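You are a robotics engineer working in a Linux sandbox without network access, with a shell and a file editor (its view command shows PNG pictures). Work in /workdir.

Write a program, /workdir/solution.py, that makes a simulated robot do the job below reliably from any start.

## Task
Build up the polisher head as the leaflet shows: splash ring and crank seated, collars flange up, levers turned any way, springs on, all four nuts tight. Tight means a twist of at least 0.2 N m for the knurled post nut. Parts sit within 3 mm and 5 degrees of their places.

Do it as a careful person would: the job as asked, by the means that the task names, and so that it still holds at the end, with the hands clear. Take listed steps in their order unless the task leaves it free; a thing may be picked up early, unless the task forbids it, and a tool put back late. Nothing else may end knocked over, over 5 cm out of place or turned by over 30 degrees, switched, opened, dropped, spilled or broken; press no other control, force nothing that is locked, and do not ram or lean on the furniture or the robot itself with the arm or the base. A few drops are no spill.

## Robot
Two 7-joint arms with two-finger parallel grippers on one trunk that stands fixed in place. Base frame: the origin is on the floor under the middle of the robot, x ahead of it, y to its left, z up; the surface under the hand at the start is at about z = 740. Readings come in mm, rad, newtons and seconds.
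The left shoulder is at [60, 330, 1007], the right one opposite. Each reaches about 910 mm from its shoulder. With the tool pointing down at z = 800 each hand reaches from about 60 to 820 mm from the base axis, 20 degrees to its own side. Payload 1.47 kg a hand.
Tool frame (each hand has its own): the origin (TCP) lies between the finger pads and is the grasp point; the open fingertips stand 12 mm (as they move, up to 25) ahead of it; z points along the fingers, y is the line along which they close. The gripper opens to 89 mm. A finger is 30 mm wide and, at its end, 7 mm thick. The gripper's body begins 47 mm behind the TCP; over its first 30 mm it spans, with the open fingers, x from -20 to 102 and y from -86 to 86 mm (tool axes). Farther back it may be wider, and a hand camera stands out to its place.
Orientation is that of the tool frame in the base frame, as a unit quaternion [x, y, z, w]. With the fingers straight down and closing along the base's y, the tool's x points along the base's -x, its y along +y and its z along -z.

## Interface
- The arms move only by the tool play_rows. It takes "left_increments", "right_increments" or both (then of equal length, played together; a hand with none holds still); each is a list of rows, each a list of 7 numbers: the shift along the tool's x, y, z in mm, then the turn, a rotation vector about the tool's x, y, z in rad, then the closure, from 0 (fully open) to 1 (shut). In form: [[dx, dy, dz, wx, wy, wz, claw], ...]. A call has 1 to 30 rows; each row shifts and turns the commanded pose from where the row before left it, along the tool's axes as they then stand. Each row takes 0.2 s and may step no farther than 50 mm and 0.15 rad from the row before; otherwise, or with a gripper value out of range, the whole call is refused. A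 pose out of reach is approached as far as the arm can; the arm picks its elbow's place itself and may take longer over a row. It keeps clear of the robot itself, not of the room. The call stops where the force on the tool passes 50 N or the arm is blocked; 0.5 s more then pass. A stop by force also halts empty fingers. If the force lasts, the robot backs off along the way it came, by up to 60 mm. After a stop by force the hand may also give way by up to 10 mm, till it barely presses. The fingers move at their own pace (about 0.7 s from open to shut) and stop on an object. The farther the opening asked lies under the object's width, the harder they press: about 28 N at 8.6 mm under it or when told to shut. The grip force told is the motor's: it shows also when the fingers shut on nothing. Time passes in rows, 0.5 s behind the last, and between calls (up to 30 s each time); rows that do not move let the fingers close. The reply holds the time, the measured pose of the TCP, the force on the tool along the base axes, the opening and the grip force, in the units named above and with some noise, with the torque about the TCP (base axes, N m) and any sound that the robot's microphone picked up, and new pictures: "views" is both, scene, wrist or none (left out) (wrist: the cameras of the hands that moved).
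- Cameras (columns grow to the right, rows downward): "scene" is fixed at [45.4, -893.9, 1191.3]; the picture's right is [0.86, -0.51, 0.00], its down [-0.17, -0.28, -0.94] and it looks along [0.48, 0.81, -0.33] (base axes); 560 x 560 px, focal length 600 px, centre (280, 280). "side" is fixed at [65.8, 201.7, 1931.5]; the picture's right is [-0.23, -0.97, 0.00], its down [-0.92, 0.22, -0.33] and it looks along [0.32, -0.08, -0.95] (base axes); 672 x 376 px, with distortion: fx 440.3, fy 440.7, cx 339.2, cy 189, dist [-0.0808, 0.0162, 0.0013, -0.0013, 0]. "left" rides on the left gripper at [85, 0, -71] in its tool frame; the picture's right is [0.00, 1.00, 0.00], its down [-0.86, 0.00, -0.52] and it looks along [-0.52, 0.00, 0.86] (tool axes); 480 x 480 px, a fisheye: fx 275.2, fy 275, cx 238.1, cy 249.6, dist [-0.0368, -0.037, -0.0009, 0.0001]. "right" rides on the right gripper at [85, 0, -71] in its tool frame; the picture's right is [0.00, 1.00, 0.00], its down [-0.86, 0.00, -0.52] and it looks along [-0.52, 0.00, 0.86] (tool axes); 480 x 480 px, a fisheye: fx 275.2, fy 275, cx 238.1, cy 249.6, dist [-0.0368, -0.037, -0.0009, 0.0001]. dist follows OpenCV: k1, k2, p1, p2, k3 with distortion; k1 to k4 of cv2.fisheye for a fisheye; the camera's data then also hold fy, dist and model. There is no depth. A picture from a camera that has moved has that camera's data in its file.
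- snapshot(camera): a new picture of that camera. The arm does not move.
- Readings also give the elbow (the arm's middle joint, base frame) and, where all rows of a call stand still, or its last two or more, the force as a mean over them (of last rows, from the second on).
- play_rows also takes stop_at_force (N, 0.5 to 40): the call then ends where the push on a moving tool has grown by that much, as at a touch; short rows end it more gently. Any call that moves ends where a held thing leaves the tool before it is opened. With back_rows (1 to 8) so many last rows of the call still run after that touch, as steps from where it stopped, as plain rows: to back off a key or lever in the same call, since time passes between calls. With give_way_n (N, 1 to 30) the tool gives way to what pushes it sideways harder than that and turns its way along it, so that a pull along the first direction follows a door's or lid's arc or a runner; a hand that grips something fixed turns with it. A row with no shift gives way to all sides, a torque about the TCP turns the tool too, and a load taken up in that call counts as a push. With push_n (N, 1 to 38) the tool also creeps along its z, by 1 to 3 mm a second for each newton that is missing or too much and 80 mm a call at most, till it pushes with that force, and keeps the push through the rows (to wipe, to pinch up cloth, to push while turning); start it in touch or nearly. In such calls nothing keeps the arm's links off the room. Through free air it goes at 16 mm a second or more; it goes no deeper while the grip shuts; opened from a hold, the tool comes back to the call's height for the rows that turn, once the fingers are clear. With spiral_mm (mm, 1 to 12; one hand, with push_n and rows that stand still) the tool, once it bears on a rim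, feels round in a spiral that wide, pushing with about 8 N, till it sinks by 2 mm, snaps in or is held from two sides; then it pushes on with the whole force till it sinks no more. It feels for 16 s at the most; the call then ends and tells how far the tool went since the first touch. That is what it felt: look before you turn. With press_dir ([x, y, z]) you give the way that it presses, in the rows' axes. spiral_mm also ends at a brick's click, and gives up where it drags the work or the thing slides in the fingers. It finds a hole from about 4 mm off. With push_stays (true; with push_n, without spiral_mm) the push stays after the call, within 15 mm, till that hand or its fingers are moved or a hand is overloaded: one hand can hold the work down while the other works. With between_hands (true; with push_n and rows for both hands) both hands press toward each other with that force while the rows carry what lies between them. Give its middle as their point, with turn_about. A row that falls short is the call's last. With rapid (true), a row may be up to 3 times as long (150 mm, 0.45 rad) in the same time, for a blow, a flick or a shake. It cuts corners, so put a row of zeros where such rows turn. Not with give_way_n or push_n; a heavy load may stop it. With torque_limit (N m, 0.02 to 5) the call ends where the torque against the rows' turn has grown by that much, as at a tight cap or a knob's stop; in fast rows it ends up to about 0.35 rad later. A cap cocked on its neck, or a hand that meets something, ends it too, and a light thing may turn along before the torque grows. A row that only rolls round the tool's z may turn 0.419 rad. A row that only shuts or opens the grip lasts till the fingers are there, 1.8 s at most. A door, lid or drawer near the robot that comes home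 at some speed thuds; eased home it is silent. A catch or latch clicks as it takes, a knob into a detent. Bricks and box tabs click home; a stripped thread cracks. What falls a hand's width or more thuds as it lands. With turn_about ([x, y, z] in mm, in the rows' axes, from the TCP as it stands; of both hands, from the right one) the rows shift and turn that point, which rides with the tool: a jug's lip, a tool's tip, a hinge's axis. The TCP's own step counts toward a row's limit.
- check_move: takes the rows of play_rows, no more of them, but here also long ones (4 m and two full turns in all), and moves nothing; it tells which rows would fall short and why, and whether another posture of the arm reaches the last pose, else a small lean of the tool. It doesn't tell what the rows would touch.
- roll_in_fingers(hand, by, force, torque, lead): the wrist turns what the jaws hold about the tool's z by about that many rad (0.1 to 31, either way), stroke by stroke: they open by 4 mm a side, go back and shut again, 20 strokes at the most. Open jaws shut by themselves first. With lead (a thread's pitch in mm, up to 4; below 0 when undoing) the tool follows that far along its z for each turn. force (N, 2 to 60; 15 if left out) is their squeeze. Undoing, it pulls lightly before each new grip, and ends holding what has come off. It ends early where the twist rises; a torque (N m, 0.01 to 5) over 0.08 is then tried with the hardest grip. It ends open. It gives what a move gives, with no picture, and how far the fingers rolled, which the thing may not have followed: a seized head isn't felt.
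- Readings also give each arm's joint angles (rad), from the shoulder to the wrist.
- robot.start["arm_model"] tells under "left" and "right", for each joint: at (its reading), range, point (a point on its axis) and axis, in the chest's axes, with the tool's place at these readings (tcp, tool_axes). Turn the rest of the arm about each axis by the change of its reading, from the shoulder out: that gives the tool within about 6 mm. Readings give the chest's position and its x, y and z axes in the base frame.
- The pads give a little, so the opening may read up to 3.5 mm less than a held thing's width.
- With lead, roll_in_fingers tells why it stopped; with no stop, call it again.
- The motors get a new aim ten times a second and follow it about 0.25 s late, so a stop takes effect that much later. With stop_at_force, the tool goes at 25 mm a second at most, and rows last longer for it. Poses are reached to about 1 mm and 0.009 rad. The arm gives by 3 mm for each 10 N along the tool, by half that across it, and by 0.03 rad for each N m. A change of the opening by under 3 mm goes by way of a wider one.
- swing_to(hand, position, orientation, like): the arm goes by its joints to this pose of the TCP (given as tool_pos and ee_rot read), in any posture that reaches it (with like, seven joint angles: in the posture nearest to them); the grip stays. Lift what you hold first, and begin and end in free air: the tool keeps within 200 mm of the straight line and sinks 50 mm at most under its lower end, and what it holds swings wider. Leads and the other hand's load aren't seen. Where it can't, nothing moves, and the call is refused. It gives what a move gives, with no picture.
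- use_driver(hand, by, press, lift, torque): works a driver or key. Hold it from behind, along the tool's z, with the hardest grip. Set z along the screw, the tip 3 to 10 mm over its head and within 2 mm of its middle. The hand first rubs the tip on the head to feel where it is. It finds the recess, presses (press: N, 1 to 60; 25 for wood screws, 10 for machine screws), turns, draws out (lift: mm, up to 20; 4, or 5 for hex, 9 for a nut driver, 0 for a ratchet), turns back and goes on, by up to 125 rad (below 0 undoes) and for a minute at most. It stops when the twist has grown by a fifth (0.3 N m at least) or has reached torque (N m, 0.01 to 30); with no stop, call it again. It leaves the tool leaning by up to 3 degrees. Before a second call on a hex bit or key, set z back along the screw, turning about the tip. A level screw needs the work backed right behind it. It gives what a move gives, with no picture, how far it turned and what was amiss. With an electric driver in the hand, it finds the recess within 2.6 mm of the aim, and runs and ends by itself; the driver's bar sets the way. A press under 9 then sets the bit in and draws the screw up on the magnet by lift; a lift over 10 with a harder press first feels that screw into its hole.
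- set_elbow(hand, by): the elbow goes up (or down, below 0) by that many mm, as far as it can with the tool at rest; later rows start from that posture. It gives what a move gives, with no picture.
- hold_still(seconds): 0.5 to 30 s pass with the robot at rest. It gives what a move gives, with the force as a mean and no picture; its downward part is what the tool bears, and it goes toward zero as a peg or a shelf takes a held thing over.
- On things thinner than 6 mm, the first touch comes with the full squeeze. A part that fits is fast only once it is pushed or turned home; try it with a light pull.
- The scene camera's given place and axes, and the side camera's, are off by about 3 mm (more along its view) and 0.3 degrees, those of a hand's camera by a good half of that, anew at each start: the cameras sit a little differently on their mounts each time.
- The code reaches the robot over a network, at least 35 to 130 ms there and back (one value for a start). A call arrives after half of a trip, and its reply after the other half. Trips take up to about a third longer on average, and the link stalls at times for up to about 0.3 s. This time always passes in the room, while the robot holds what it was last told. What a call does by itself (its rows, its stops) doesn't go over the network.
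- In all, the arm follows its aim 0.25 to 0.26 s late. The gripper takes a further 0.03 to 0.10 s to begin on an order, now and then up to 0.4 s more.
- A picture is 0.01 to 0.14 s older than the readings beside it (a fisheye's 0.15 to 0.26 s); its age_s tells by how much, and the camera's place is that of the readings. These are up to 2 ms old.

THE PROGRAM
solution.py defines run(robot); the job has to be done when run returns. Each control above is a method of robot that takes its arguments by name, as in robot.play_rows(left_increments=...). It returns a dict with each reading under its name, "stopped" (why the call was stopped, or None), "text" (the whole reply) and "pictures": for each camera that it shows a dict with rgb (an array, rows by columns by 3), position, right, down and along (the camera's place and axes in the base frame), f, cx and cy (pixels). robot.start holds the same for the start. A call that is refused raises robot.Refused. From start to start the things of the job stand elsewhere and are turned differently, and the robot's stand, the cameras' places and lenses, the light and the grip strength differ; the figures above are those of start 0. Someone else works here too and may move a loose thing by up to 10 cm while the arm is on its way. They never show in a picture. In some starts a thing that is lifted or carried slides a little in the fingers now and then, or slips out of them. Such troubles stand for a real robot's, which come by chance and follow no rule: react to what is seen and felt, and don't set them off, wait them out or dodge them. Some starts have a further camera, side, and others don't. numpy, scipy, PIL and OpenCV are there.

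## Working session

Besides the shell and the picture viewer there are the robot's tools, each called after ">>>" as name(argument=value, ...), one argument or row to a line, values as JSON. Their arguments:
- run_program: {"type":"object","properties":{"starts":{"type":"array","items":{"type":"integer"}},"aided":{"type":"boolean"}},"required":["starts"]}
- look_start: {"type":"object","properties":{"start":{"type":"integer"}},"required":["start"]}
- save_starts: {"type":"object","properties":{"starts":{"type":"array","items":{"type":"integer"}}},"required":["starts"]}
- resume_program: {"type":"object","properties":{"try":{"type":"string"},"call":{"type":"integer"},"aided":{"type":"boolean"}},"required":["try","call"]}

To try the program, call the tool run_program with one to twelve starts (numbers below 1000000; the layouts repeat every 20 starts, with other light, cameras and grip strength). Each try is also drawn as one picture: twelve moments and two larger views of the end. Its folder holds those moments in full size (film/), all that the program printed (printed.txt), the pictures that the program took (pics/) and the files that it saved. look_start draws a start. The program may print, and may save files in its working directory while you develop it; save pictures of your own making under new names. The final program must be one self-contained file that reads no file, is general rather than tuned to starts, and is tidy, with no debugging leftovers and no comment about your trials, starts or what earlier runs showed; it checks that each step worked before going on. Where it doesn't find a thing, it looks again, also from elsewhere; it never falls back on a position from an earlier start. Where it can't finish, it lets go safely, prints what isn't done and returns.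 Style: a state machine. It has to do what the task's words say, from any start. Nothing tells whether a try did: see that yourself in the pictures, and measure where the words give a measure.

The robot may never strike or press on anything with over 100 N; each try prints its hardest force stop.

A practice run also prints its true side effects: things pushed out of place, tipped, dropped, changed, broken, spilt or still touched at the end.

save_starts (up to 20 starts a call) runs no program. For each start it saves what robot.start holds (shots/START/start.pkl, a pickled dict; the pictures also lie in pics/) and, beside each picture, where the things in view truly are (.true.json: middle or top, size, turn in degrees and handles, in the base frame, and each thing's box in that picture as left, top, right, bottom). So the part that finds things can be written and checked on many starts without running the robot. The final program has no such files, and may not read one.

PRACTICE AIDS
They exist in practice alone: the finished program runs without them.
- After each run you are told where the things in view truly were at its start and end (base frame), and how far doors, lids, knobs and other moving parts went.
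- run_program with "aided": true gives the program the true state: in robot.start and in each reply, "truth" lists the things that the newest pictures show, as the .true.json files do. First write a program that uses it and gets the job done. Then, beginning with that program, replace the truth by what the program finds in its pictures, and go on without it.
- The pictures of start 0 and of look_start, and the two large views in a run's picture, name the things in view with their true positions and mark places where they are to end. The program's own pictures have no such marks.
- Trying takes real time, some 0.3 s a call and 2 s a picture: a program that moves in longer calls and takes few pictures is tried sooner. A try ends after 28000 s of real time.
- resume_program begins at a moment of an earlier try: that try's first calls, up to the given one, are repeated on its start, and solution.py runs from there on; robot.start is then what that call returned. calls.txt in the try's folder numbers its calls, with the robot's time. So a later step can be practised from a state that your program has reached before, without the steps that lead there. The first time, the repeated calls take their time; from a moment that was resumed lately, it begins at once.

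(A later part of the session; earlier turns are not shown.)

```bash
cd /workdir; diff -ru dev/src_027 src
```

```text
diff -ru dev/src_027/b_view.py src/b_view.py
--- dev/src_027/b_view.py	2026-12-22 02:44:06.833311264 +0000
+++ src/b_view.py	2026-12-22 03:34:57.291069303 +0000
@@ -87,21 +87,23 @@
 
     def _tints(self):
-        """Log ratios of red and of blue to green, less those of the mat."""
+        """Log ratios of red and of blue to green, and the log of green itself, less those of the mat."""
         rgb = cv2.GaussianBlur(np.float32(self.rgb), (0, 0), 0.5) + 4
-        red, blue = np.log(rgb[..., 0] / rgb[..., 1]), np.log(rgb[..., 2] / rgb[..., 1])
+        red, blue, light = np.log([rgb[..., 0] / rgb[..., 1], rgb[..., 2] / rgb[..., 1], rgb[..., 1]])
         green = (red < -0.25) & (blue < 0.05) & (blue > -0.35) & (rgb[..., 1] > 45) & (self.clear > 0)
-        mat = [np.median(c[green]) for c in (red, blue)] if green.sum() > 300 else [-0.46, -0.13]
-        return red - mat[0], blue - mat[1]
+        mat = [np.median(c[green]) for c in (red, blue, light)] if green.sum() > 300 else [-0.46, -0.13, 4.7]
+        return red - mat[0], blue - mat[1], light - mat[2]
 
     def colour(self, name):
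-        """How much each pixel looks like mat, grey, wood, brass or blue (0 to 1)."""
-        red, blue = self._tints
+        """How much each pixel looks like mat, grey, dark grey, wood, brass or blue (0 to 1)."""
+        red, blue, light = self._tints
         cool = blue - 0.37 * red
         if name == "mat":
             return (1 - ramp(red, 0.1, 0.3)) * (1 - ramp(np.abs(blue), 0.1, 0.22))
         if name == "grey":
             return ramp(red, 0.08, 0.34) * ramp(cool, -0.2, -0.1) * (1 - ramp(cool, 0.14, 0.26))
+        if name == "dark":
+            return self.colour("grey") * (1 - ramp(light, -0.3, 0.0))
         if name == "blue":
             return ramp(cool, 0.12, 0.36)
         brass = 1 - ramp(blue - 0.14 * ramp(np.float32(self.rgb[..., 1]), 215, 250), -0.3, -0.14)
diff -ru dev/src_027/d_parts.py src/d_parts.py
--- dev/src_027/d_parts.py	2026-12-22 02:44:06.833344969 +0000
+++ src/d_parts.py	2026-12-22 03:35:33.023908408 +0000
@@ -348,19 +348,36 @@
     return max(results, key=lambda result: result[1])
 
 
+def likeliest(matchers, P, R, count):
+    """Of many guesses at a part's pose, the few that match best."""
+    likely = np.argsort(-sum(matcher.colour_score(P, R, slice(None, None, 5)) for matcher in matchers))[:40 * count]
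+    P, R = P[likely], R[likely]
+    rough = sum(matcher.colour_score(P, R) + matcher.edge_score(P, R) for matcher in matchers)
+    return [Pose(P[i], R[i]) for i in np.argsort(-rough)[:count]]
+
+
+def best_fit(matchers, starts, sigma, rounds):
+    """The best pose near any of several; sigma is given in the part's own axes."""
+    return max((refine(matchers, pose, sigma, pose.R, rounds=rounds) for pose in starts), key=lambda fit: fit[1])[0]
+
+
 def locate(matchers, points):
-    """The best pose, at any tilt, for a part that lies near one of these points."""
+    """The best pose, at any tilt, for a small part that lies near one of these points."""
     kind, random = matchers[0].kind, np.random.default_rng()
     R = Rotation.from_quat(random.normal(size=(6000, 4))).as_matrix()
     P = random.choice(points, len(R)) + random.normal(0, 4, (len(R), 3)) + R[:, :, 2] * kind.height / 2
-    likely = np.argsort(-sum(matcher.colour_score(P, R, slice(None, None, 5)) for matcher in matchers))[:800]
-    P, R = P[likely], R[likely]
-    rough = sum(matcher.colour_score(P, R) + matcher.edge_score(P, R) for matcher in matchers)
-    starts = [Pose(P[i], R[i]) for i in np.argsort(-rough)[:20]]
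-    for rounds in (12, 18):
-        fits = [refine(matchers, pose, [2, 2, 2, 10, 10, 10 * kind.keyed], pose.R, rounds=rounds) for pose in starts]
-        best, _ = max(fits, key=lambda fit: fit[1])
-        starts = [best, turned_over(kind, best), turned_over(kind, best) @ Pose(R=turn("z", 180))]
-    return best
+    sigma = [2, 2, 2, 10, 10, 10 * kind.keyed]
+    pose = best_fit(matchers, likeliest(matchers, P, R, 20), sigma, 12)
+    over = turned_over(kind, pose)
+    return best_fit(matchers, [pose, over, over @ Pose(R=turn("z", 180))], sigma, 18)
+
+
+def locate_ring(matchers, near, reach):
+    """The best pose for the ring within reach of a point; it may lean on whatever is there."""
+    random = np.random.default_rng()
+    P = random.uniform([*(near[:2] - reach), BENCH + 10], [*(near[:2] + reach), POST_TIP - 20], (int(25 * reach), 3))
+    R = Rotation.from_rotvec(random.normal(0, 14, P.shape), degrees=True).as_matrix()
+    pose = best_fit(matchers, likeliest(matchers, P, R, 5), [10, 10, 10, 7, 7, 0], 12)
+    return best_fit(matchers, [pose], [2, 2, 2, 1.5, 1.5, 0], 16)
 
 
diff -ru dev/src_027/e_bench.py src/e_bench.py
--- dev/src_027/e_bench.py	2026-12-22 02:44:06.833333602 +0000
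+++ src/e_bench.py	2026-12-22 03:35:33.024840047 +0000
@@ -84,16 +84,19 @@
 
     # Finding the loose parts.
 
+    def mat_in(self, view):
+        """The pixels that show the mat or what is on it."""
+        return view.mask_of([np.concatenate([self.outline, self.outline - UP])])
+
     def searchable(self, view, pegs=True):
         """For each colour, the pixels where it can only belong to a loose part beside the plate."""
-        room = ~view.mask_of([np.concatenate([self.outline, self.outline - UP])])
         known = [body for part in self.placed if part.kind is not RING for body in part.bodies]
         known.append(self.plate.apply(box_corners(PLATE_HALF - 3, PLATE_HALF - 3, 0, 1)))
         if self.leaflet:
             wedge = [(x, y, z) for y in (-LEAFLET_HALF - 8, LEAFLET_HALF + 8) for x, z in (
                 (-5, 0), (LEAFLET_DEPTH + 30, 0), (LEAFLET_DEPTH + 30, LEAFLET_HEIGHT + 60))]
             known.append(self.leaflet.apply(wedge))
-        coloured = ~grown(room | view.mask_of(known), 3)
+        coloured = ~grown(~self.mat_in(view) | view.mask_of(known), 3)
         steel = [self.plate.apply(box_corners(PLATE_HALF + 2, PLATE_HALF + 2, BENCH - PLATE_TOP, 0))]
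         steel += [drum_corners(POST_RADIUS + 1, PLATE_TOP, POST_TIP, post) for post in self.posts]
         steel += [drum_corners(PEG_RADIUS + 1, STRIP_TOP, PEG_TOP, peg) for peg in self.pegs if pegs]
@@ -160,6 +163,8 @@
         """Finds from two views what a part is and how it lies; None if they do not both show one."""
         colour, middle = part.kind.colour, part.points.mean(0)
         self.loose = [other for other in self.loose if other is not part and not twins(other, part)]
+        if part.kind is RING:
+            return self.keep(self.find_ring(views, middle, 70.0), part)
         others = [body for other in self.loose for body in other.bodies]
         masks = [self.searchable(view, pegs=False)[colour] & ~view.mask_of(others, 1) for view in views]
         near = [blob for blob in blobs(views[0], colour, masks[0]) if flat_distance(blob[1], middle) < 35]
@@ -169,22 +174,38 @@
         pixel = np.average([blob[0] for blob in near], 0, weights)
         best = (None, 0.0)
         for kind in KINDS:
-            if kind.colour != colour or (kind is RING) != (part.kind is RING):
+            if kind.colour != colour or kind is RING:
                 continue
             matchers = [Matcher(kind, view, view.evidence(colour, mask), middle) for view, mask in zip(views, masks)]
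             pose, score = identify(matchers, pixel, self.supports(middle))
             if kind is NUT and pose.R[:, 2] @ part.pose.R[:, 2] < -0.5:   # both of its ends look alike
                 pose = turned_over(kind, pose)
-            found = Part(kind, self.settled(kind, pose), matchers[0].range, True, part.failures, part.bad_grips)
+            found = Part(kind, self.settled(kind, pose), matchers[0].range, True)
             agreement = min(matcher.agreement(pose)[1] for matcher in matchers)
             if score > best[1] and agreement > 0.4 and found.points[:, 2].min() > BENCH - 4:
                 best = (found, score)
-        if best[0]:
-            self.loose.append(best[0])
-        return best[0]
+        return self.keep(best[0], part)
+
+    def keep(self, found, known):
+        """Adds a part that was found, if one was, with the record of the part that it stands for."""
+        if found:
+            self.loose.append(found)
+            if known:
+                found.failures, found.bad_grips = known.failures, known.bad_grips
+        return found
+
+    def find_ring(self, views, near, reach):
+        """The ring, if the views show it within reach of a point."""
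+        matchers = [Matcher(RING, view, view.evidence("dark", self.mat_in(view)), near) for view in views]
+        pose = locate_ring(matchers, near, reach)
+        if min(agreement for judged, agreement in (m.agreement(pose) for m in matchers) if judged > 0.2) < 0.3:
+            return None
+        return Part(RING, self.settled(RING, pose), matchers[0].range, True)
 
     def find_on_plate(self, kind, views, bare):
         """The part of this kind that has fallen on the plate, or None; a grey one shows against the bare views."""
+        if kind is RING:
+            return self.find_ring(views, self.plate.p, PLATE_HALF + RING.radius)
         known = [body for part in self.placed if part.kind is not RING for body in part.bodies]
         if kind.colour == "grey":
             landmarks = self.plate.apply(circle(PLATE_HALF, 0, 3)[0])
@@ -209,7 +230,7 @@
         """The pose with what is known of how parts rest: on a support, and square if nearly so."""
         for roll, pitch in kind.rests[:1] if kind is LEVER else kind.rests:
             rest = turn("y", pitch) @ turn("x", roll)
-            if angle_between(pose.R[2], rest[2]) < (5 if kind is LEVER else 20):
+            if angle_between(pose.R[2], rest[2]) < {RING: 2, LEVER: 5}.get(kind, 20):
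                 pose = Pose(pose.p, tipped(pose.R @ rest[2], UP) @ pose.R)
         lowest = pose.apply(kind.skin[0])[:, 2].min()
         support = min(self.supports(pose.p), key=lambda z: abs(z - lowest))
diff -ru dev/src_027/g_plan.py src/g_plan.py
--- dev/src_027/g_plan.py	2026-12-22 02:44:06.833372161 +0000
+++ src/g_plan.py	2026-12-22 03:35:33.024976533 +0000
@@ -117,7 +117,7 @@
     def plan(self):
         """Straight to a seat if that can be done, else to a spot on the mat from where it can; None if neither."""
         part, kind, plan = self.part, self.part.kind, None
-        if part.pose.tilt < (90 if kind is LEVER else 30):
+        if part.pose.tilt < {RING: 50, LEVER: 90}.get(kind, 30):
             square = self.picks(square_grips(kind))
             plan = self.search(square, self.to_seat) or self.search(square, self.to_mat)
         elif part.pose.tilt > UPTURNED and kind not in (RING, NUT):
diff -ru dev/src_027/h_job.py src/h_job.py
--- dev/src_027/h_job.py	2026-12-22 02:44:06.833357118 +0000
+++ src/h_job.py	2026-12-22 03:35:33.025548500 +0000
@@ -65,7 +65,7 @@
         arm = self.arm
         if self.bench is None:
             return arm.move(goal, look=look)
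-        obstacles = self.bench.obstacles(self.part)
+        obstacles = self.bench.obstacles()
         if self.held:
             points = self.held.apply(self.part.kind.skin[0])
             boxes = np.concatenate([gripper_boxes(arm.gap), [[points.min(0), points.max(0)]]])
@@ -160,19 +160,14 @@
                 self.bench.update(view)
                 if self.candidates():
                     return self.choose
-        return self.search if self.due() is RING else self.search_plate
+        return self.search_plate
 
     def search_plate(self):
         """Looks whether a part of the kind that is due has fallen on the plate."""
-        bench, known = self.bench, self.part
+        bench, views = self.bench, self.plate_views()
         bench.loose = [part for part in bench.loose if not bench.on_plate(part)]
-        self.part = bench.find_on_plate(self.due(), self.plate_views(), self.bare)
-        if self.part is None:
-            return self.choose
-        if known:
-            self.part.failures, self.part.bad_grips = known.failures, known.bad_grips
-        bench.loose.append(self.part)
-        return self.approach
+        self.part = bench.keep(bench.find_on_plate(self.due(), views, self.bare), self.part)
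+        return self.approach if self.part else self.choose
 
     def due(self):
         return next((kind for kind in KINDS if self.bench.seats(kind)), None)
@@ -198,7 +193,6 @@
             return part.failures, len(arms) + min(shares) if shares else 9, flat_distance(part.pose.p, self.arm.pose.p)
 
         self.part = min(self.candidates(), key=cost)
-        self.part.inspected |= self.part.kind is RING
         if self.part.inspected:
             return self.approach
         return self.search_plate if self.bench.on_plate(self.part) else self.inspect
@@ -217,7 +211,8 @@
 
         best = 180 if self.bench.by_leaflet(middle) else arm.swing(arm.pose)   # steel does not show against the paper
         swings = sorted(range(30, 331, 30), key=lambda swing: abs(swing - best))
-        options = itertools.starmap(pair, itertools.product((0, 50, 100), (905, 950, 1000), swings))
+        heights = (950, 1000) if part.kind is RING else (905, 950, 1000)
+        options = itertools.starmap(pair, itertools.product((0, 50, 100), heights, swings))
         poses = next((poses for poses in options if all(map(free, poses))), pair(100, 1000, 30))
         return sorted(poses, key=lambda pose: flat_distance(pose.p, arm.pose.p))
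 
@@ -276,7 +271,10 @@
         self.held.p[1] = plan.grip.pose.inverse().p[1]
         self.bench.loose.remove(part)
         self.seatings, self.put_offs, part.bad_grips = 0, 0, ()
-        arm.move(arm.pose.backed(22), step=8.0)
+        # A ring may hang on a post.
+        arm.move(arm.pose.shifted(22 * UP) if part.kind is RING else arm.pose.backed(22), step=8.0)
+        if not self.holding():
+            raise Trouble(f"the {part.kind.name} slipped")
         return self.turn_over if plan.taker else self.carry
 
     def holding(self):
@@ -381,6 +379,7 @@
             height = arm.pose.p[2]
             arm.play([arm.still()] * 2, push_n=9, spiral_mm=2.5 + 0.8 * self.seatings)
         if not self.holding():
+            self.held = None
             raise Trouble(f"the {kind.name} slipped")
         if not self.is_down():
             self.seatings += 1
@@ -506,7 +505,10 @@
         if self.bench is None:
             return self.survey
         arm.play([arm.still()] * 3)
-        if self.held and self.holding():
+        if self.held and arm.gap > 5:
+            if not self.holding():   # it has slid down and is caught by a narrower piece
+                self.held = self.held.shifted([0, 0, part.kind.depth + 8])
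+                self.plan.grip = Grip(self.held.inverse(), arm.gap, False)
             self.lift(entry_height(part.kind) + 20)
             return self.put_aside
         self.held = None
```

```bash
cd /workdir; cat src/a_base.py src/b_view.py src/c_fixtures.py
```

```text
"""Builds up the polisher head: ring, crank, collars, levers, springs, nuts.

Lengths are in mm, angles in degrees unless named otherwise, and poses are in the base frame.
"""
import contextlib
import functools
import itertools
from dataclasses import dataclass

import cv2
import numpy as np
from scipy.optimize import least_squares
from scipy.spatial import ConvexHull, QhullError, cKDTree
from scipy.spatial.transform import Rotation

# Dimensions of the bench and the fixtures on it.
BENCH = 740.0
PLATE_TOP, PLATE_HALF = 786.0, 113.0
BOSS_TOP, BOSS_RADIUS, STUB_TOP = 792.0, 48.0, 802.0
POST_TIP, POST_OFFSET, POST_RADIUS = 866.5, 94.0, 6.0
STRIP_TOP, STRIP_HALF = 752.0, (25.0, 135.0)
PEG_TOP, PEG_RADIUS, PEG_OFFSETS = 768.0, 5.0, (-105.0, -35.0, 35.0, 105.0)
LEAFLET_HALF, LEAFLET_DEPTH, LEAFLET_HEIGHT = 212.0, 170.0, 295.0

UP = np.array([0.0, 0.0, 1.0])
DOWN = np.diag([-1.0, 1.0, -1.0])


# ---------------------------------------------------------------- geometry

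def turn(axis, degrees):
    """Rotation matrix about 'x', 'y' or 'z'."""
    return Rotation.from_euler(axis, degrees, degrees=True).as_matrix()


def unit(v):
    v = np.asarray(v, float)
    return v / (np.linalg.norm(v, axis=-1, keepdims=True) + 1e-12)


def dot(a, b):
    return np.einsum("...i,...i->...", a, b)


def heading(v):
    return float(np.degrees(np.arctan2(v[1], v[0])))


def wrap(degrees):
    return (degrees + 180.0) % 360.0 - 180.0


def angle_between(a, b):
    return float(np.degrees(np.arccos(np.clip(unit(a) @ unit(b), -1.0, 1.0))))


def tipped(a, b):
    """The least rotation that takes direction a to direction b."""
    return Rotation.from_rotvec(unit(np.cross(a, b)) * angle_between(a, b), degrees=True).as_matrix()


def flat_distance(a, b):
    return float(np.hypot(a[0] - b[0], a[1] - b[1]))


class Pose:
    """A position p and a rotation R."""

    def __init__(self, p=(0.0, 0.0, 0.0), R=None):
        self.p = np.array(p, float)
        self.R = np.eye(3) if R is None else np.array(R, float)

    def __matmul__(self, other):
        return Pose(self.apply(other.p), self.R @ other.R)

    def apply(self, points):
        return np.asarray(points, float) @ self.R.T + self.p

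    def local(self, points):
        return (np.asarray(points, float) - self.p) @ self.R

    def inverse(self):
        return Pose(-self.p @ self.R, self.R.T)

    def shifted(self, by):
        return Pose(self.p + by, self.R)

    def backed(self, distance):
        """A tool pose drawn back along its fingers."""
        return self.shifted(-distance * self.R[:, 2])

    def at_height(self, z):
        return Pose([self.p[0], self.p[1], z], self.R)

    @property
    def tilt(self):
        return angle_between(self.R[:, 2], UP)

    @property
    def yaw(self):
        return heading(self.R[:, 0])


def circle(radius, z, count=48, centre=(0.0, 0.0)):
    """Points and tangents of a level circle."""
    a = (np.arange(count) + 0.5) * 2 * np.pi / count
    points = np.stack([centre[0] + radius * np.cos(a), centre[1] + radius * np.sin(a), np.full(count, z)], 1)
    return points, np.stack([-np.sin(a), np.cos(a), np.zeros(count)], 1)


def segment(a, b, count):
    """Points and tangents of a straight edge."""
    return np.linspace(a, b, count), np.tile(unit(np.subtract(b, a)), (count, 1))


def joined(*curves):
    return tuple(np.concatenate(column) for column in zip(*curves))


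def box_corners(half_x, half_y, z0, z1):
    return np.array(list(itertools.product((-half_x, half_x), (-half_y, half_y), (z0, z1))))


def drum_corners(radius, z0, z1, centre=(0.0, 0.0)):
    return np.concatenate([circle(1.04 * radius, z, 12, centre)[0] for z in (z0, z1)])


def sheet(corner, side_a, side_b, step):
    """A grid of points on a parallelogram."""
    a, b = (np.linspace(0, 1, int(np.linalg.norm(side) / step) + 2)[:, None] * side for side in (side_a, side_b))
    return (np.asarray(corner) + a[:, None] + b).reshape(-1, 3)


def block(half_x, half_y, z0, z1, step):
    """A grid of points on the top and the sides of a box."""
    x, y, z = np.diag([2 * half_x, 2 * half_y, z0 - z1])
    corner = np.array([-half_x, -half_y, z1])
    return np.concatenate([sheet(corner + offset, a, b, step)
                           for offset, a, b in ((0, x, y), (0, x, z), (y, x, z), (0, y, z), (x, y, z))])


def pin(radius, z0, z1, centre):
    """Points on an upright pin."""
    return np.concatenate([circle(radius, z, 8, centre)[0] for z in np.arange(z1, z0, -4.0)])


# ---------------------------------------------------------------- pictures

def ramp(value, low, high):
    return np.clip((value - low) / (high - low), 0.0, 1.0)


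def lookup(image, uv, interpolation=cv2.INTER_LINEAR):
    """Samples an image at an array of pixel positions; outside it reads zero."""
    flat = np.ascontiguousarray(uv, np.float32).reshape(-1, 2)
    padded = np.concatenate([flat, np.zeros((-len(flat) % 1024, 2), np.float32)]).reshape(-1, 1024, 2)
    values = cv2.remap(image, padded, None, interpolation)
    return values.reshape((-1,) + image.shape[2:])[:len(flat)].reshape(uv.shape[:-1] + image.shape[2:])


def grown(mask, pixels):
    return cv2.dilate(np.uint8(mask), cv2.getStructuringElement(cv2.MORPH_ELLIPSE, (2 * pixels + 1,) * 2)) > 0


def fingertip(gap):
    """How far the fingertips stand ahead of the TCP at this opening."""
    return float(np.interp(gap, [0, 20, 40, 56, 70, 80, 89], [24.5, 24.6, 23.5, 21.6, 18.8, 15.8, 12.0]))


class View:
    """A hand camera's fisheye picture, with its colours sorted against the green mat."""

    def __init__(self, picture, tool, gap, mount_error=(0.0, 0.0, 0.0)):
        self.rgb = picture["rgb"]
        self.tool, self.gap = tool, gap
        u, _, vt = np.linalg.svd(np.array([picture["right"], picture["down"], picture["along"]], float).T)
        self.pose = Pose(np.array(picture["position"], float) + tool.R @ mount_error, u @ vt)
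        self.focal = np.array([picture["f"], picture.get("fy", picture["f"])], np.float32)
        self.centre = np.array([picture["cx"], picture["cy"]], np.float32)
        self.dist = [float(k) for k in picture["dist"]]

    def _spread(self, theta):
        k, t2 = self.dist, np.minimum(theta * theta, 1.4)
        return 1 + t2 * (k[0] + t2 * (k[1] + t2 * (k[2] + t2 * k[3])))

    def pixels(self, q):
        """The pixels of points given in the camera's frame."""
        r = np.sqrt(q[..., 0] ** 2 + q[..., 1] ** 2) + 1e-6
        theta = np.arctan2(r, q[..., 2])
        return q[..., :2] * (theta * self._spread(theta) / r)[..., None] * self.focal + self.centre

    def project(self, points):
        return self.pixels(self.pose.local(points))

    def point_at(self, uv, z):
        """Where the ray through a pixel is at height z (one height or several)."""
        offset = (np.asarray(uv) - self.centre) / self.focal
        theta = radius = np.linalg.norm(offset)
        for _ in range(8):
            theta = radius / self._spread(theta)
        ray = self.pose.R @ np.r_[unit(offset) * np.sin(theta), np.cos(theta)]
        return self.pose.p + np.multiply.outer((z - self.pose.p[2]) / min(ray[2], -1e-3), ray)

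    def mask_of(self, bodies, grow=0):
        """The pixels that convex bodies, each given by its corners, cover."""
        mask = np.zeros(self.rgb.shape[:2], np.uint8)
        for corners in bodies:
            triangles = corners[ConvexHull(corners).simplices]
            steps = int(np.ptp(corners, axis=0).max() / 25) + 1
            outlines = np.linspace(triangles, np.roll(triangles, -1, 1), steps, endpoint=False, axis=2)
            for outline in np.round(self.project(outlines)).astype(np.int32):
                cv2.fillPoly(mask, [outline.reshape(-1, 2)], 1)
        return grown(mask, grow)

    def lit(self):
        """1 inside the lens circle and above the gripper's body."""
        rows, columns = np.indices(self.rgb.shape[:2]) - self.centre[::-1, None, None]
        return np.float32((np.hypot(columns, rows) < 0.97 * self.focal[0]) & (rows < 0.55 * self.focal[1]))

    def fingers(self, grow):
        """The pixels that the fingers cover."""
        half, tip = self.gap / 2, fingertip(self.gap)
        pieces = (15, 7.5, tip - 40, tip - 0.5), (11, 15, tip - 52, tip - 10), (11, 45, tip - 64, tip - 45)
        bodies = [box_corners(half_x, thickness / 2, z0, z1) + [0, side * (half + thickness / 2), 0]
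                  for side in (-1, 1) for half_x, thickness, z0, z1 in pieces]
        return self.mask_of(map(self.tool.apply, bodies), grow)

    def clear(self):
        """1 where the room is seen: inside the lens circle and not behind the gripper."""
        return self.lit * ~self.fingers(2)

    def _tints(self):
        """Log ratios of red and of blue to green, and the log of green itself, less those of the mat."""
        rgb = cv2.GaussianBlur(np.float32(self.rgb), (0, 0), 0.5) + 4
        red, blue, light = np.log([rgb[..., 0] / rgb[..., 1], rgb[..., 2] / rgb[..., 1], rgb[..., 1]])
        green = (red < -0.25) & (blue < 0.05) & (blue > -0.35) & (rgb[..., 1] > 45) & (self.clear > 0)
        mat = [np.median(c[green]) for c in (red, blue, light)] if green.sum() > 300 else [-0.46, -0.13, 4.7]
        return red - mat[0], blue - mat[1], light - mat[2]

    def colour(self, name):
        """How much each pixel looks like mat, grey, dark grey, wood, brass or blue (0 to 1)."""
        red, blue, light = self._tints
        cool = blue - 0.37 * red
        if name == "mat":
            return (1 - ramp(red, 0.1, 0.3)) * (1 - ramp(np.abs(blue), 0.1, 0.22))
        if name == "grey":
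            return ramp(red, 0.08, 0.34) * ramp(cool, -0.2, -0.1) * (1 - ramp(cool, 0.14, 0.26))
        if name == "dark":
            return self.colour("grey") * (1 - ramp(light, -0.3, 0.0))
        if name == "blue":
            return ramp(cool, 0.12, 0.36)
        brass = 1 - ramp(blue - 0.14 * ramp(np.float32(self.rgb[..., 1]), 215, 250), -0.3, -0.14)
        return brass if name == "brass" else ramp(red, 0.3, 0.5) * (1 - ramp(cool, -0.2, -0.1)) * (1 - brass)

    def evidence(self, name, within=1.0):
        """From -1 (not that colour) to 1 (that colour); 0 where nothing can be told."""
        return np.float32((2 * self.colour(name) - 1) * self.clear * within)

    def changes(self, earlier, landmarks):
        """From -1 (as in an earlier view from the same place) to 1 (changed); three landmarks line the two up."""
        warp = cv2.getAffineTransform(np.float32(earlier.project(landmarks)), np.float32(self.project(landmarks)))
        now, then = (np.log(cv2.GaussianBlur(np.float32(view.rgb), (0, 0), 0.8) + 20) for view in (self, earlier))
        change = now - cv2.warpAffine(then, warp, now.shape[1::-1], borderMode=cv2.BORDER_REPLICATE)
        change -= np.median(change[self.clear > 0], axis=0)
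        return np.float32((2 * ramp(np.maximum(change, -0.6 * change).max(2), 0.06, 0.2) - 1) * self.clear)

    def slopes(self):
        """The structure tensor (xx, xy, yy) of the picture's brightness steps."""
        image = cv2.GaussianBlur(np.sqrt(np.float32(self.rgb)), (0, 0), 0.6)
        dx, dy = (cv2.Scharr(image, -1, *order, scale=1 / 32) for order in ((1, 0), (0, 1)))
        return np.stack([(a * b).sum(2) for a, b in ((dx, dx), (dx, dy), (dy, dy))], -1)

    def find_edges(self, points, tangents, reach):
        """Looks across the projected curve for the strongest colour step near each of its points.

        Returns the pixels found, the directions searched and the strength of each step.
        """
        uv = self.project(points)
        along = unit(self.project(points + 0.1 * tangents) - uv)
        across = np.stack([along[:, 1], -along[:, 0]], 1)
        steps = np.arange(-reach - 1, reach + 1.01, 0.5)
        profile = lookup(np.float32(self.rgb), uv[:, None] + across[:, None] * steps[:, None], cv2.INTER_CUBIC)
        slope, steps = np.linalg.norm(profile[:, 2:] - profile[:, :-2], axis=2), steps[1:-1]
        best = np.argmax((slope * np.exp(-0.5 * (steps / reach) ** 2))[:, 1:-1], 1) + 1
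        before, peak, after = (slope[np.arange(len(best)), best + i] for i in (-1, 0, 1))
        bend = np.minimum(before - 2 * peak + after, -1e-6)
        shift = steps[best] + 0.5 * np.clip(0.5 * (before - after) / bend, -1, 1)
        return uv + across * shift[:, None], across, peak


def fit_edges(views, curves, start, sigma, reaches=(4, 3, 2, 2), masked=True):
    """Adjusts parameters until model curves lie on the edges in the pictures.

    curves(x, view) gives the points and tangents; sigma says how far each parameter is expected
    to be from start. Returns the parameters and the share of points that lie on an edge.
    """
    start = x = np.array(start, float)
    share = 0.0
    for reach in reaches:
        found = []
        for view in views:
            points, tangents = curves(x, view)
            uv, across, strength = view.find_edges(points, tangents, reach)
            seen = lookup(view.clear, uv) > 0.5 if masked else np.ones(len(uv), bool)
            found.append((view, uv, across, ramp(strength, 4, 14) * seen, seen))

        def misses(x):
            return np.concatenate([dot(view.project(curves(x, view)[0]) - uv, across)
                                   for view, uv, across, _, _ in found])

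        weight = np.concatenate([f[3] for f in found])
        x = least_squares(lambda x: np.r_[misses(x) * weight, 0.5 * (x - start) / sigma], x,
                          loss="soft_l1", f_scale=0.3, x_scale=sigma, max_nfev=12).x
        seen = np.concatenate([f[4] for f in found])
        share = float(((np.abs(misses(x)) < 1.0) & (weight > 0.4)).sum() / max(seen.sum(), 0.4 * len(seen)))
    return x, share


# ---------------------------------------------------------------- finding the fixtures

def mount_error(views):
    """How far a hand camera sits from its stated place (tool axes), from the open fingers' outline."""
    points, tangents = joined(*[segment(*np.array(ends) * [1, side, 1], count) for side in (-1, 1) for ends, count in (
        (((11, 44.35, 10.8), (-11, 44.35, 10.8)), 14),
        (((-14.6, 44.35, 8), (-14.6, 44.35, -16)), 14),
        (((15, 47.3, 10.5), (15, 50.3, 10.5)), 10),
        (((15, 51.8, 10), (15, 51.8, 3)), 10))])

    def curves(x, view):
        return view.tool.apply(points - x), tangents @ view.tool.R.T

    return fit_edges(views, curves, np.zeros(3), np.full(3, 3.0), reaches=(9, 7, 4, 2, 2), masked=False)


class Chart:
    """The bench seen from straight above, at one height."""

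    CELL = 4.0
    X, Y = np.meshgrid(np.arange(120.0, 1000.0, CELL), np.arange(-800.0, 900.0, CELL), indexing="ij")

    def __init__(self, views, z, colours):
        """Each colour's layer runs from -1 (not shown there) to 1 (shown); it is 0 where no view sees."""
        self.points = np.stack([self.X, self.Y, np.full_like(self.X, z)], -1)
        shown, seen = dict.fromkeys(colours, 0.0), 0.01
        for view in views:
            uv, weight = view.project(self.points), unit(view.pose.p - self.points)[..., 2] ** 4
            seen = seen + weight * lookup(view.clear, uv)
            for colour in colours:
                shown[colour] = shown[colour] + weight * lookup(view.evidence(colour), uv)
        self.layers = {colour: np.float32(shown[colour] / seen) for colour in colours}

    def best_match(self, stencils, reach, yaws, allowed=True):
        """The level pose at which stencils {colour: weight(x, y)} fit best, and how well (-1 to 1)."""
        cells = int(reach / self.CELL)
        offsets = self.CELL * np.stack(np.mgrid[-cells:cells + 1, -cells:cells + 1], -1)
        best = (None, -np.inf)
        for yaw in yaws:
            x, y = np.moveaxis(offsets @ turn("z", yaw)[:2, :2], -1, 0)
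            kernels = {colour: np.float32(stencil(x, y)) for colour, stencil in stencils.items()}
            score = sum(cv2.filter2D(self.layers[colour], -1, kernel / kernel.sum(), borderType=cv2.BORDER_CONSTANT)
                        for colour, kernel in kernels.items()) * allowed / len(kernels)
            cell = np.unravel_index(np.argmax(score), score.shape)
            if score[cell] > best[1]:
                best = (Pose(self.points[cell], turn("z", yaw)), float(score[cell]))
        return best


def band(value, low, high):
    return (value > low) & (value < high)


def find_plate(views):
    """The plate's pose (at the middle of its top), to a few mm."""
    def edge(x, y):
        return np.maximum(np.abs(x), np.abs(y)) - PLATE_HALF

    pose, score = Chart(views, PLATE_TOP, ("grey", "mat")).best_match(
        {"grey": lambda x, y: band(edge(x, y), -40, 0), "mat": lambda x, y: band(edge(x, y), 0, 15)},
        190, np.arange(-45, 45, 3.0))
    return pose if score > 0.5 else None


def refine_plate(views, plate):
    """The plate's exact pose from its four edges; None if they are not where expected."""
    def curves(x, _):
        half = PLATE_HALF + x[3]
        points, tangents = joined(*[segment(*np.array([[half, -70, 0], [half, 70, 0]]) @ turn("z", a), 30)
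                                    for a in (0, 90, 180, 270)])
        R = turn("z", x[2])
        return points @ R.T + [x[0], x[1], PLATE_TOP], tangents @ R.T

    x, share = fit_edges(views, curves, [*plate.p[:2], plate.yaw, 0], [5, 5, 3, 0.5], reaches=(9, 5, 3, 2))
    return Pose([x[0], x[1], PLATE_TOP], turn("z", x[2])) if share > 0.5 else None


def find_strip(views):
    """The wooden peg strip's pose (at the middle of its top); None if there is none."""
    def edge(x, y):
        return np.maximum(np.abs(x) - STRIP_HALF[0], np.abs(y) - STRIP_HALF[1])

    strip, score = Chart(views, STRIP_TOP, ("wood", "mat")).best_match(
        {"wood": lambda x, y: edge(x, y) < 0, "mat": lambda x, y: band(edge(x, y), 0, 15)},
        160, np.arange(-90, 90, 3.0))
    if score < 0.4:
        return None

    def curves(x, view):
        pose, parts = Pose([x[0], x[1], STRIP_TOP], turn("z", x[2])), []
        eye = strip.local(view.pose.p)
        for axis, side in itertools.product((0, 1), (-1, 1)):
            ends = np.zeros((2, 3))
            ends[:, axis], ends[:, 1 - axis] = side * STRIP_HALF[axis], np.array([-0.9, 0.9]) * STRIP_HALF[1 - axis]
            ends[:, 2] = BENCH - STRIP_TOP if side * eye[axis] > STRIP_HALF[axis] else 0
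            parts.append(segment(*pose.apply(ends), 24 - 14 * axis))
        return joined(*parts)

    near = sorted(views, key=lambda v: np.linalg.norm(v.pose.p - strip.p))[:3]
    x, _ = fit_edges(near, curves, [*strip.p[:2], strip.yaw], [3, 3, 1.5], reaches=(5, 3, 2))
    return Pose([x[0], x[1], STRIP_TOP], turn("z", x[2]))


def find_leaflet(chart, plate):
    """The pose of the middle of the leaflet's lower edge, x pointing behind it; None if there is none."""
    pose, score = chart.best_match(
        {"grey": lambda x, y: band(x, 0, 16) & (np.abs(y) < LEAFLET_HALF),
         "mat": lambda x, y: band(x, -16, 0) & (np.abs(y) < LEAFLET_HALF)
         | band(x, -16, 20) & band(np.abs(y) - LEAFLET_HALF, 8, 50)},
        280, np.arange(-30, 30, 1.0), chart.X > plate.p[0] + PLATE_HALF)
    return pose if score > 0.4 else None


def find_outline(chart):
    """The corners of the green mat."""
    _, labels, stats, _ = cv2.connectedComponentsWithStats(np.uint8(chart.layers["mat"] > 0.5), connectivity=4)
    points = chart.points[labels == 1 + np.argmax(stats[1:, cv2.CC_STAT_AREA])]
    return points[ConvexHull(points[:, :2]).vertices]
```

```bash
cd /workdir; cat src/d_parts.py
```

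```text
# ---------------------------------------------------------------- the parts

def lathe(profile, step, frame=Pose()):
    """Points, normals and areas on the surface that a profile of (radius, z) corners sweeps about z."""
    bands = []
    for (r0, z0), (r1, z1) in zip(profile, profile[1:]):
        length = np.hypot(r1 - r0, z1 - z0)
        rows = max(1, round(length / step))
        for t in (np.arange(rows) + 0.5) / rows:
            radius = r0 + t * (r1 - r0)
            count = max(6, int(2 * np.pi * radius / step))
            points, tangents = circle(radius, z0 + t * (z1 - z0), count)
            normals = (np.cross(tangents, UP) * (z0 - z1) + UP * (r1 - r0)) / length
            areas = np.full(count, 2 * np.pi * radius * length / rows / count)
            bands.append((frame.apply(points), normals @ frame.R.T, areas))
    return joined(*bands)


def slab(half_x, half_y, half_z, step, frame):
    """Points, normals and areas on the faces of a box."""
    half, faces = np.array([half_x, half_y, half_z]), []
    for axis, side in itertools.product(range(3), (-1, 1)):
        counts = np.maximum(1, np.round(2 * half / step)).astype(int)
        ticks = [(2 * (np.arange(count) + 0.5) / count - 1) * reach for reach, count in zip(half, counts)]
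        ticks[axis] = [side * half[axis]]
        points = np.array(list(itertools.product(*ticks)))
        faces.append((frame.apply(points), np.tile(side * frame.R[:, axis], (len(points), 1)),
                      np.full(len(points), 4 * half.prod() / half[axis] / len(points))))
    return joined(*faces)


def rim(radius, z, facing, centre=(0.0, 0.0)):
    """Points, tangents, face normals and lengths along a sharp circular edge of a face that looks up or down."""
    count = int(np.clip(4 * radius, 16, 90))
    points, tangents = circle(radius, z, count, centre)
    return points, tangents, np.tile(facing * UP, (count, 1)), np.full(count, 2 * np.pi * radius / count)


def flank(profile, frame=Pose()):
    """Axis points, directions, radii, flares and lengths along a round body whose two outlines show."""
    pieces = []
    for (r0, z0), (r1, z1) in zip(profile, profile[1:]):
        length = np.hypot(r1 - r0, z1 - z0)
        count = int(length / 2) + 1
        t = (np.arange(count) + 0.5) / count
        centres = frame.apply(np.outer(z0 + t * (z1 - z0), UP))
        pieces.append((centres, np.tile(frame.R[:, 2], (count, 1)), r0 + t * (r1 - r0),
                       np.full(count, (r1 - r0) / (z1 - z0)), np.full(count, length / count)))
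    return joined(*pieces)


@dataclass(eq=False)
class Kind:
    """A kind of part. Its frame sits in the middle of its top face, with z up its bore."""

    name: str
    count: int
    colour: str
    mirrors: bool          # polished: faces that reflect the bench do not show its colour
    radius: float
    height: float
    skin: tuple            # surface points, normals, areas
    rims: tuple
    flanks: tuple
    bodies: list           # corners of convex pieces that cover it
    core: tuple            # bore, radius, bottom and top of the tube that hides the rest from view
    rests: list            # (roll, pitch) in which it may lie; the first is the upright one
    keyed: bool            # its turn about z shows
    seat: float            # height of its top face when assembled
    width: float           # between the fingers
    depth: float           # how far the fingertips reach below its top face


def round_kind(name, count, colour, mirrors, profile, step, rims, rests, seat, width, depth):
    """A part turned from a profile of (radius, z) corners, which runs outward along its top and down."""
    radius, height = max(r for r, _ in profile), -min(z for _, z in profile)
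    walls = [(a, b) for a, b in zip(profile, profile[1:]) if a[0] == b[0] and a[1] > b[1]]
    (_, top), (_, bottom) = next(wall for wall in walls if wall[0][0] == radius)
    return Kind(name, count, colour, mirrors, radius, height,
                skin=lathe(profile, step), rims=joined(*itertools.starmap(rim, rims)),
                flanks=joined(*map(flank, walls)), bodies=[drum_corners(radius, -height, 0)],
                core=(profile[0][0], radius, bottom, top), rests=rests, keyed=False,
                seat=seat, width=width, depth=depth)


def ring_kind():
    ring = round_kind(
        "splash ring", count=1, colour="grey", mirrors=False,
        profile=[(50, -13), (86, -13), (86, 0), (90, 0), (90, -16), (50, -16)], step=6.0,
        rims=[(90, 0, 1), (50, -13, 1), (90, -16, -1), (50, -16, -1)],
        rests=[(0, 0)], seat=PLATE_TOP + 16, width=8.0, depth=11.0)
    ring.core = (0.0, 0.0, -1.0, 0.0)
    return ring


def crank_kind():
    throw = (7.0, 0.0)
    crank = round_kind(
        "crank", count=1, colour="brass", mirrors=False,
        profile=[(0, 0), (27.2, 0), (28, -0.8), (28, -15), (0, -15)], step=2.8,
        rims=[(27.5, -0.4, 1), (5.6, 11.6, 1, throw), (27.5, -14.6, -1)],
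        rests=[(0, 0), (0, 90), (0, 202.5)], seat=BOSS_TOP + 15, width=56.0, depth=9.0)
    points, normals, areas = lathe([(0, 12), (5.2, 12)], 1.5, Pose([*throw, 0]))
    crank.skin = joined(crank.skin, (points, normals, -3 * areas))   # the steel pin counts against brass
    crank.rims = joined(crank.rims, rim(7, -15, -1))                 # the socket underneath
    centres, along, radii, flares, lengths = flank([(6, 11), (6, 0.5)], Pose([*throw, 0]))
    crank.flanks = joined(crank.flanks, (centres, along, radii, flares, 4 * lengths))
    crank.bodies.append(drum_corners(6, 0, 12, throw))
    crank.keyed = True
    return crank


HANDLE = Pose([10, 0, -6.5], turn("y", 83))
HANDLE_PROFILE = [(0, 50.5), (4.2, 48.5), (6.6, 44), (7.0, 39), (3.3, 10), (3.3, 2)]


def lever_kind():
    lever = round_kind(
        "lever", count=4, colour="grey", mirrors=True,
        profile=[(6.5, 0), (12, 0), (12, -18), (6.5, -18)], step=2.2,
        rims=[(12, 0, 1), (6.5, 0, 1), (12, -18, -1), (6.5, -18, -1)],
        rests=[(0, 13), (0, 0), (0, -13)] + [(roll, 0) for roll in (-90, -60, -30, 30, 60, 90, 180)],
        seat=PLATE_TOP + 49, width=24.0, depth=13.0)
    tab = Pose(R=turn("z", 151)) @ Pose([19, 0, -16.5])
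    lever.skin = joined(lever.skin, lathe(HANDLE_PROFILE, 2.2, HANDLE), slab(7.4, 4.5, 1.5, 2.2, tab))
    lever.flanks = joined(lever.flanks, flank(HANDLE_PROFILE, HANDLE))
    lever.bodies += [HANDLE.apply(np.concatenate([circle(r + 0.5, z, 8)[0] for r, z in HANDLE_PROFILE])),
                     tab.apply(box_corners(7.4, 4.5, -1.5, 1.5))]
    lever.keyed = True
    return lever


RING, CRANK, LEVER = ring_kind(), crank_kind(), lever_kind()
COLLAR = round_kind(
    "collar", count=4, colour="grey", mirrors=True,
    profile=[(6.5, 0), (16, 0), (16, -4), (13.3, -4), (13.3, -30), (6.5, -30)], step=2.4,
    rims=[(16, 0, 1), (6.5, 0, 1), (13.3, -30, -1), (6.5, -30, -1)],
    rests=[(0, 0), (0, 84), (0, 180)], seat=PLATE_TOP + 30, width=32.0, depth=11.0)
SPRING = round_kind(
    "spring", count=4, colour="blue", mirrors=False,
    profile=[(7.5, 0), (10.2, 0), (10.2, -18), (7.5, -18), (7.5, 0)], step=1.9,
    rims=[(10.2, -1, 1), (10.2, -17, -1)],
    rests=[(0, 0), (0, 90)], seat=LEVER.seat + 18, width=21.0, depth=14.5)
NUT = round_kind(
    "nut", count=4, colour="brass", mirrors=False,
    profile=[(4.5, 0), (11.5, 0), (13.5, -2), (13.5, -16), (4.5, -16), (4.5, 0)], step=2.1,
    rims=[(13.3, -2, 1), (4.5, 0, 1), (13.3, -14, -1), (4.5, -16, -1)],
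    rests=[(0, 0), (0, 90), (0, 180)], seat=SPRING.seat + 16, width=26.5, depth=12.5)
KINDS = [RING, CRANK, COLLAR, LEVER, SPRING, NUT]   # in the leaflet's order


@dataclass(eq=False)
class Part:
    kind: Kind
    pose: Pose
    seen_from: float = np.inf      # distance of the camera that measured the pose
    inspected: bool = False        # its tilt and height are known from two close views
    failures: float = 0.0
    bad_grips: tuple = ()          # rotations of the tool with which it could not be picked up

    @property
    def points(self):
        return self.pose.apply(self.kind.skin[0])

    @property
    def bodies(self):
        return [self.pose.apply(corners) for corners in self.kind.bodies]


def turned_over(kind, pose):
    return pose @ Pose([0, 0, -kind.height], DOWN)


# ---------------------------------------------------------------- matching a part to pictures

EDGE_WEIGHT = 5.0      # mm² of matching colour that one mm of sharp edge is worth


def hidden(kind, points, rays):
    """Whether the part's core lies between these points and the camera."""
    bore, radius, bottom, top = kind.core
    climb = np.where(np.abs(rays[..., 2]) < 1e-4, 1e-4, rays[..., 2])
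    a, b = (bottom + 0.3 - points[..., 2]) / climb, (top - 0.3 - points[..., 2]) / climb
    enter, leave = np.maximum(np.minimum(a, b), 0), np.maximum(a, b)
    x, y, dx, dy = points[..., 0], points[..., 1], rays[..., 0], rays[..., 1]
    nearest = np.clip(-(x * dx + y * dy) / (dx * dx + dy * dy + 1e-6), enter, leave)
    inmost, outmost = ((x + t * dx) ** 2 + (y + t * dy) ** 2 for t in (nearest, leave))
    return (leave > enter) & (inmost < max(radius - 0.4, 0) ** 2) & (outmost > (bore + 0.4) ** 2)


class Matcher:
    """Scores many poses of one kind of part against one view, by its colour's area and by its edges."""

    def __init__(self, kind, view, evidence, near):
        self.kind, self.view, self.evidence = kind, view, evidence
        self.range = float(np.linalg.norm(view.pose.p - near))

    def _frames(self, P, R):
        """For each pose: the camera's place in the part's frame, and the part's axes in the camera's."""
        camera = self.view.pose
        eye = np.einsum("hji,hj->hi", R, camera.p - P)[:, None]
        return np.float32(eye), np.float32(R.transpose(0, 2, 1) @ camera.R)

    def shown(self, P, R, subset=slice(None)):
        """The pixels of the surface points and the area in which each shows the part's colour."""
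        points, normals, areas = (np.float32(column[subset]) for column in self.kind.skin)
        eye, axes = self._frames(P, R)
        rays = eye - points
        squares = dot(rays, rays)
        rays /= np.sqrt(squares)[..., None]
        facing = np.maximum(dot(rays, normals), 0)
        weight = facing * areas * (self.range ** 2 / squares) * ~hidden(self.kind, points, rays)
        if self.kind.mirrors:
            up = np.float32(R[:, 2])
            weight *= ramp(2 * facing * (up @ normals.T) - dot(rays, up[:, None]), -0.25, 0.1)
        return self.view.pixels((points - eye) @ axes), weight

    def colour_score(self, P, R, subset=slice(None)):
        uv, weight = self.shown(P, R, subset)
        return (weight * lookup(self.evidence, uv)).sum(1)

    def outline(self, P, R):
        """The pixels of the part's edges, their directions and the length that each stands for."""
        eye, axes = self._frames(P, R)
        points, tangents, normals, lengths = map(np.float32, self.kind.rims)
        weight = lengths * ramp(dot(unit(eye - points), normals), 0.0, 0.3)
        curves = [np.broadcast_arrays(points, tangents, weight[..., None])]
        centres, along, radii, flares, lengths = map(np.float32, self.kind.flanks)
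        across = np.cross(along, unit(eye - centres))
        weight = 0.5 * lengths * np.linalg.norm(across, axis=-1)
        for side in (unit(across), -unit(across)):
            points, tangents = centres + radii[:, None] * side, along + flares[:, None] * side
            curves.append(np.broadcast_arrays(points, tangents, weight[..., None]))
        points, tangents, weight = (np.concatenate(column, 1) for column in zip(*curves))
        uv = self.view.pixels((points - eye) @ axes)
        directions = unit(self.view.pixels((points + 0.2 * tangents - eye) @ axes) - uv)
        visible = ~hidden(self.kind, points, unit(eye - points)) * lookup(self.view.clear, uv)
        return uv, directions, weight[..., 0] * visible

    def edge_score(self, P, R):
        uv, along, weight = self.outline(P, R)
        xx, xy, yy = np.moveaxis(lookup(self.view.slopes, uv, cv2.INTER_CUBIC), -1, 0)
        dx, dy = along[..., 0], along[..., 1]
        step = np.sqrt(np.maximum(xx * dy * dy - 2 * xy * dx * dy + yy * dx * dx - 0.3 * (xx + yy), 0))
        return EDGE_WEIGHT * (weight * (step / (step + 0.8) - 0.15)).sum(1)

    def scorer(self, pose):
        """A score function for poses near this one."""
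        points, normals, _ = self.kind.skin
        front = dot(unit(pose.local(self.view.pose.p) - points), normals) > -0.25
        terms = [self.edge_score]
        if self.evidence is not None:
            terms.append(functools.partial(self.colour_score, subset=front))
        return lambda P, R: sum(term(P, R) for term in terms)

    def sharpness(self, pose):
        """How clearly the part's edges show at this pose (0 to about 0.6)."""
        P, R = pose.p[None], pose.R[None]
        return float(self.edge_score(P, R)[0] / EDGE_WEIGHT / (self.outline(P, R)[2].sum() + 1))

    def agreement(self, pose):
        """The share of the part that can be judged in this view, and how well its colour is found there (-1 to 1)."""
        uv, weight = self.shown(pose.p[None], pose.R[None])
        weight = np.maximum(weight, 0)
        judged = float((weight * lookup(np.float32(self.evidence != 0), uv)).sum())
        found = float((weight * lookup(self.evidence, uv)).sum())
        return judged / (float(weight.sum()) + 1e-6), found / (judged + 1e-6)


def part_matcher(kind, view, pose):
    """A matcher for a part in the fingers or on the head, where grey and polished things show no telling colour."""
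    return Matcher(kind, view, view.evidence(kind.colour) if kind in (SPRING, NUT) else None, pose.p)


def refine(matchers, pose, sigma, axes=np.eye(3), stiffness=0.5, rounds=14):
    """Searches near a pose for the best match; returns the pose and its score.

    sigma gives the expected shifts (mm) along, and turns (degrees) about, the three axes; zero fixes one.
    """
    sigma = np.array(sigma, float)
    free = np.flatnonzero(sigma)
    scorers = [matcher.scorer(pose) for matcher in matchers]
    random, batch = np.random.default_rng(0), 10 * len(free)

    def poses(x):
        full = np.zeros((len(x), 6))
        full[:, free] = x * sigma[free]
        turns = Rotation.from_rotvec(full[:, 3:] @ axes.T, degrees=True).as_matrix()
        return pose.p + full[:, :3] @ axes.T, turns @ pose.R

    def scores(x):
        return sum(scorer(*poses(x)) for scorer in scorers) - stiffness * (x * x).sum(1)

    mean, spread = np.zeros(len(free)), np.eye(len(free))
    weights = np.log(batch // 4 + 0.5) - np.log(np.arange(batch // 4) + 1)
    weights /= weights.sum()
    for _ in range(rounds):
        steps = random.multivariate_normal(np.zeros(len(free)), spread, batch)
        steps[0] = 0
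        best = steps[np.argsort(-scores(mean + steps))[:len(weights)]]
        mean, spread = mean + weights @ best, 0.45 * spread + 0.55 * (best.T * weights) @ best
    P, R = poses(mean[None])
    return Pose(P[0], R[0]), float(scores(mean[None])[0])


def shows(view, part):
    """Whether the view shows a part on the head where it should be."""
    kind, matcher = part.kind, part_matcher(part.kind, view, part.pose)
    sigma = [1, 1, 1.5, 1, 1, 0] if kind is RING else [0.5, 0.5, 1.5, 0, 0, 4 * kind.keyed]
    fits = [refine([matcher], part.pose.shifted(rise * UP), sigma, stiffness=1.0, rounds=10) for rise in (0, 4, 8, 12)]
    pose, _ = max(fits, key=lambda fit: fit[1])
    return abs(pose.p[2] - part.pose.p[2]) < 3.5 and pose.tilt < 1.5 and matcher.sharpness(pose) > 0.15


def resting_poses(matcher, pixel, support):
    """Every way the part may lie on a support so that its coloured area is centred on this pixel."""
    kind, view = matcher.kind, matcher.view
    options = [(index, turn("z", yaw) @ turn("y", pitch) @ turn("x", roll))
               for index, (roll, pitch) in enumerate(kind.rests)
               for yaw in (range(0, 360, 15) if kind.keyed or pitch % 180 else [0])]
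    R = np.array([rotation for _, rotation in options])
    heights = support - (R[:, 2] @ kind.skin[0].T).min(1)
    P = view.point_at(pixel, heights)
    weight = np.maximum(matcher.shown(P, R, slice(None, None, 3))[1], 0) + 1e-6
    centroids = np.einsum("hij,hj->hi", R, weight @ kind.skin[0][::3] / weight.sum(1, keepdims=True))
    return np.array([index for index, _ in options]), view.point_at(pixel, heights + centroids[:, 2]) - centroids, R


def identify(matchers, pixel, supports):
    """The best pose for a part seen round this pixel of the first view, and its score.

    One view only tells the resting poses apart; with more a lever may also lean on something.
    """
    kind = matchers[0].kind
    rests, P, R = joined(*[resting_poses(matchers[0], pixel, z) for z in supports])
    if len(matchers) > 1:
        rests, P, R = joined(*[(rests, P + [x, y, 0], R) for x, y in itertools.product((-6, 0, 6), repeat=2)])
    rough = sum(matcher.colour_score(P, R, slice(None, None, 3)) for matcher in matchers)
    order = list(np.argsort(-rough))
    likely_rests = list(dict.fromkeys(rests[order]))[:len(matchers) + 1]
    tried = {next(i for i in order if rests[i] == rest) for rest in [0, *likely_rests]}
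    results = []
    for i in tried:
        yaw = 8 if kind.keyed or kind.rests[rests[i]][1] % 180 else 0
        sigma = [3, 3, 3, 10, 10, yaw] if kind is LEVER and len(matchers) > 1 else [3, 3, 0, 0, 0, yaw]
        pose, score = refine(matchers, Pose(P[i], R[i]), sigma, rounds=8 + 4 * len(matchers))
        results.append((pose, score * (1.0 if rests[i] == 0 else 0.9 if kind is LEVER or len(matchers) == 1 else 0.95)))
    return max(results, key=lambda result: result[1])


def likeliest(matchers, P, R, count):
    """Of many guesses at a part's pose, the few that match best."""
    likely = np.argsort(-sum(matcher.colour_score(P, R, slice(None, None, 5)) for matcher in matchers))[:40 * count]
    P, R = P[likely], R[likely]
    rough = sum(matcher.colour_score(P, R) + matcher.edge_score(P, R) for matcher in matchers)
    return [Pose(P[i], R[i]) for i in np.argsort(-rough)[:count]]


def best_fit(matchers, starts, sigma, rounds):
    """The best pose near any of several; sigma is given in the part's own axes."""
    return max((refine(matchers, pose, sigma, pose.R, rounds=rounds) for pose in starts), key=lambda fit: fit[1])[0]


def locate(matchers, points):
    """The best pose, at any tilt, for a small part that lies near one of these points."""
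    kind, random = matchers[0].kind, np.random.default_rng()
    R = Rotation.from_quat(random.normal(size=(6000, 4))).as_matrix()
    P = random.choice(points, len(R)) + random.normal(0, 4, (len(R), 3)) + R[:, :, 2] * kind.height / 2
    sigma = [2, 2, 2, 10, 10, 10 * kind.keyed]
    pose = best_fit(matchers, likeliest(matchers, P, R, 20), sigma, 12)
    over = turned_over(kind, pose)
    return best_fit(matchers, [pose, over, over @ Pose(R=turn("z", 180))], sigma, 18)


def locate_ring(matchers, near, reach):
    """The best pose for the ring within reach of a point; it may lean on whatever is there."""
    random = np.random.default_rng()
    P = random.uniform([*(near[:2] - reach), BENCH + 10], [*(near[:2] + reach), POST_TIP - 20], (int(25 * reach), 3))
    R = Rotation.from_rotvec(random.normal(0, 14, P.shape), degrees=True).as_matrix()
    pose = best_fit(matchers, likeliest(matchers, P, R, 5), [10, 10, 10, 7, 7, 0], 12)
    return best_fit(matchers, [pose], [2, 2, 2, 1.5, 1.5, 0], 16)
```

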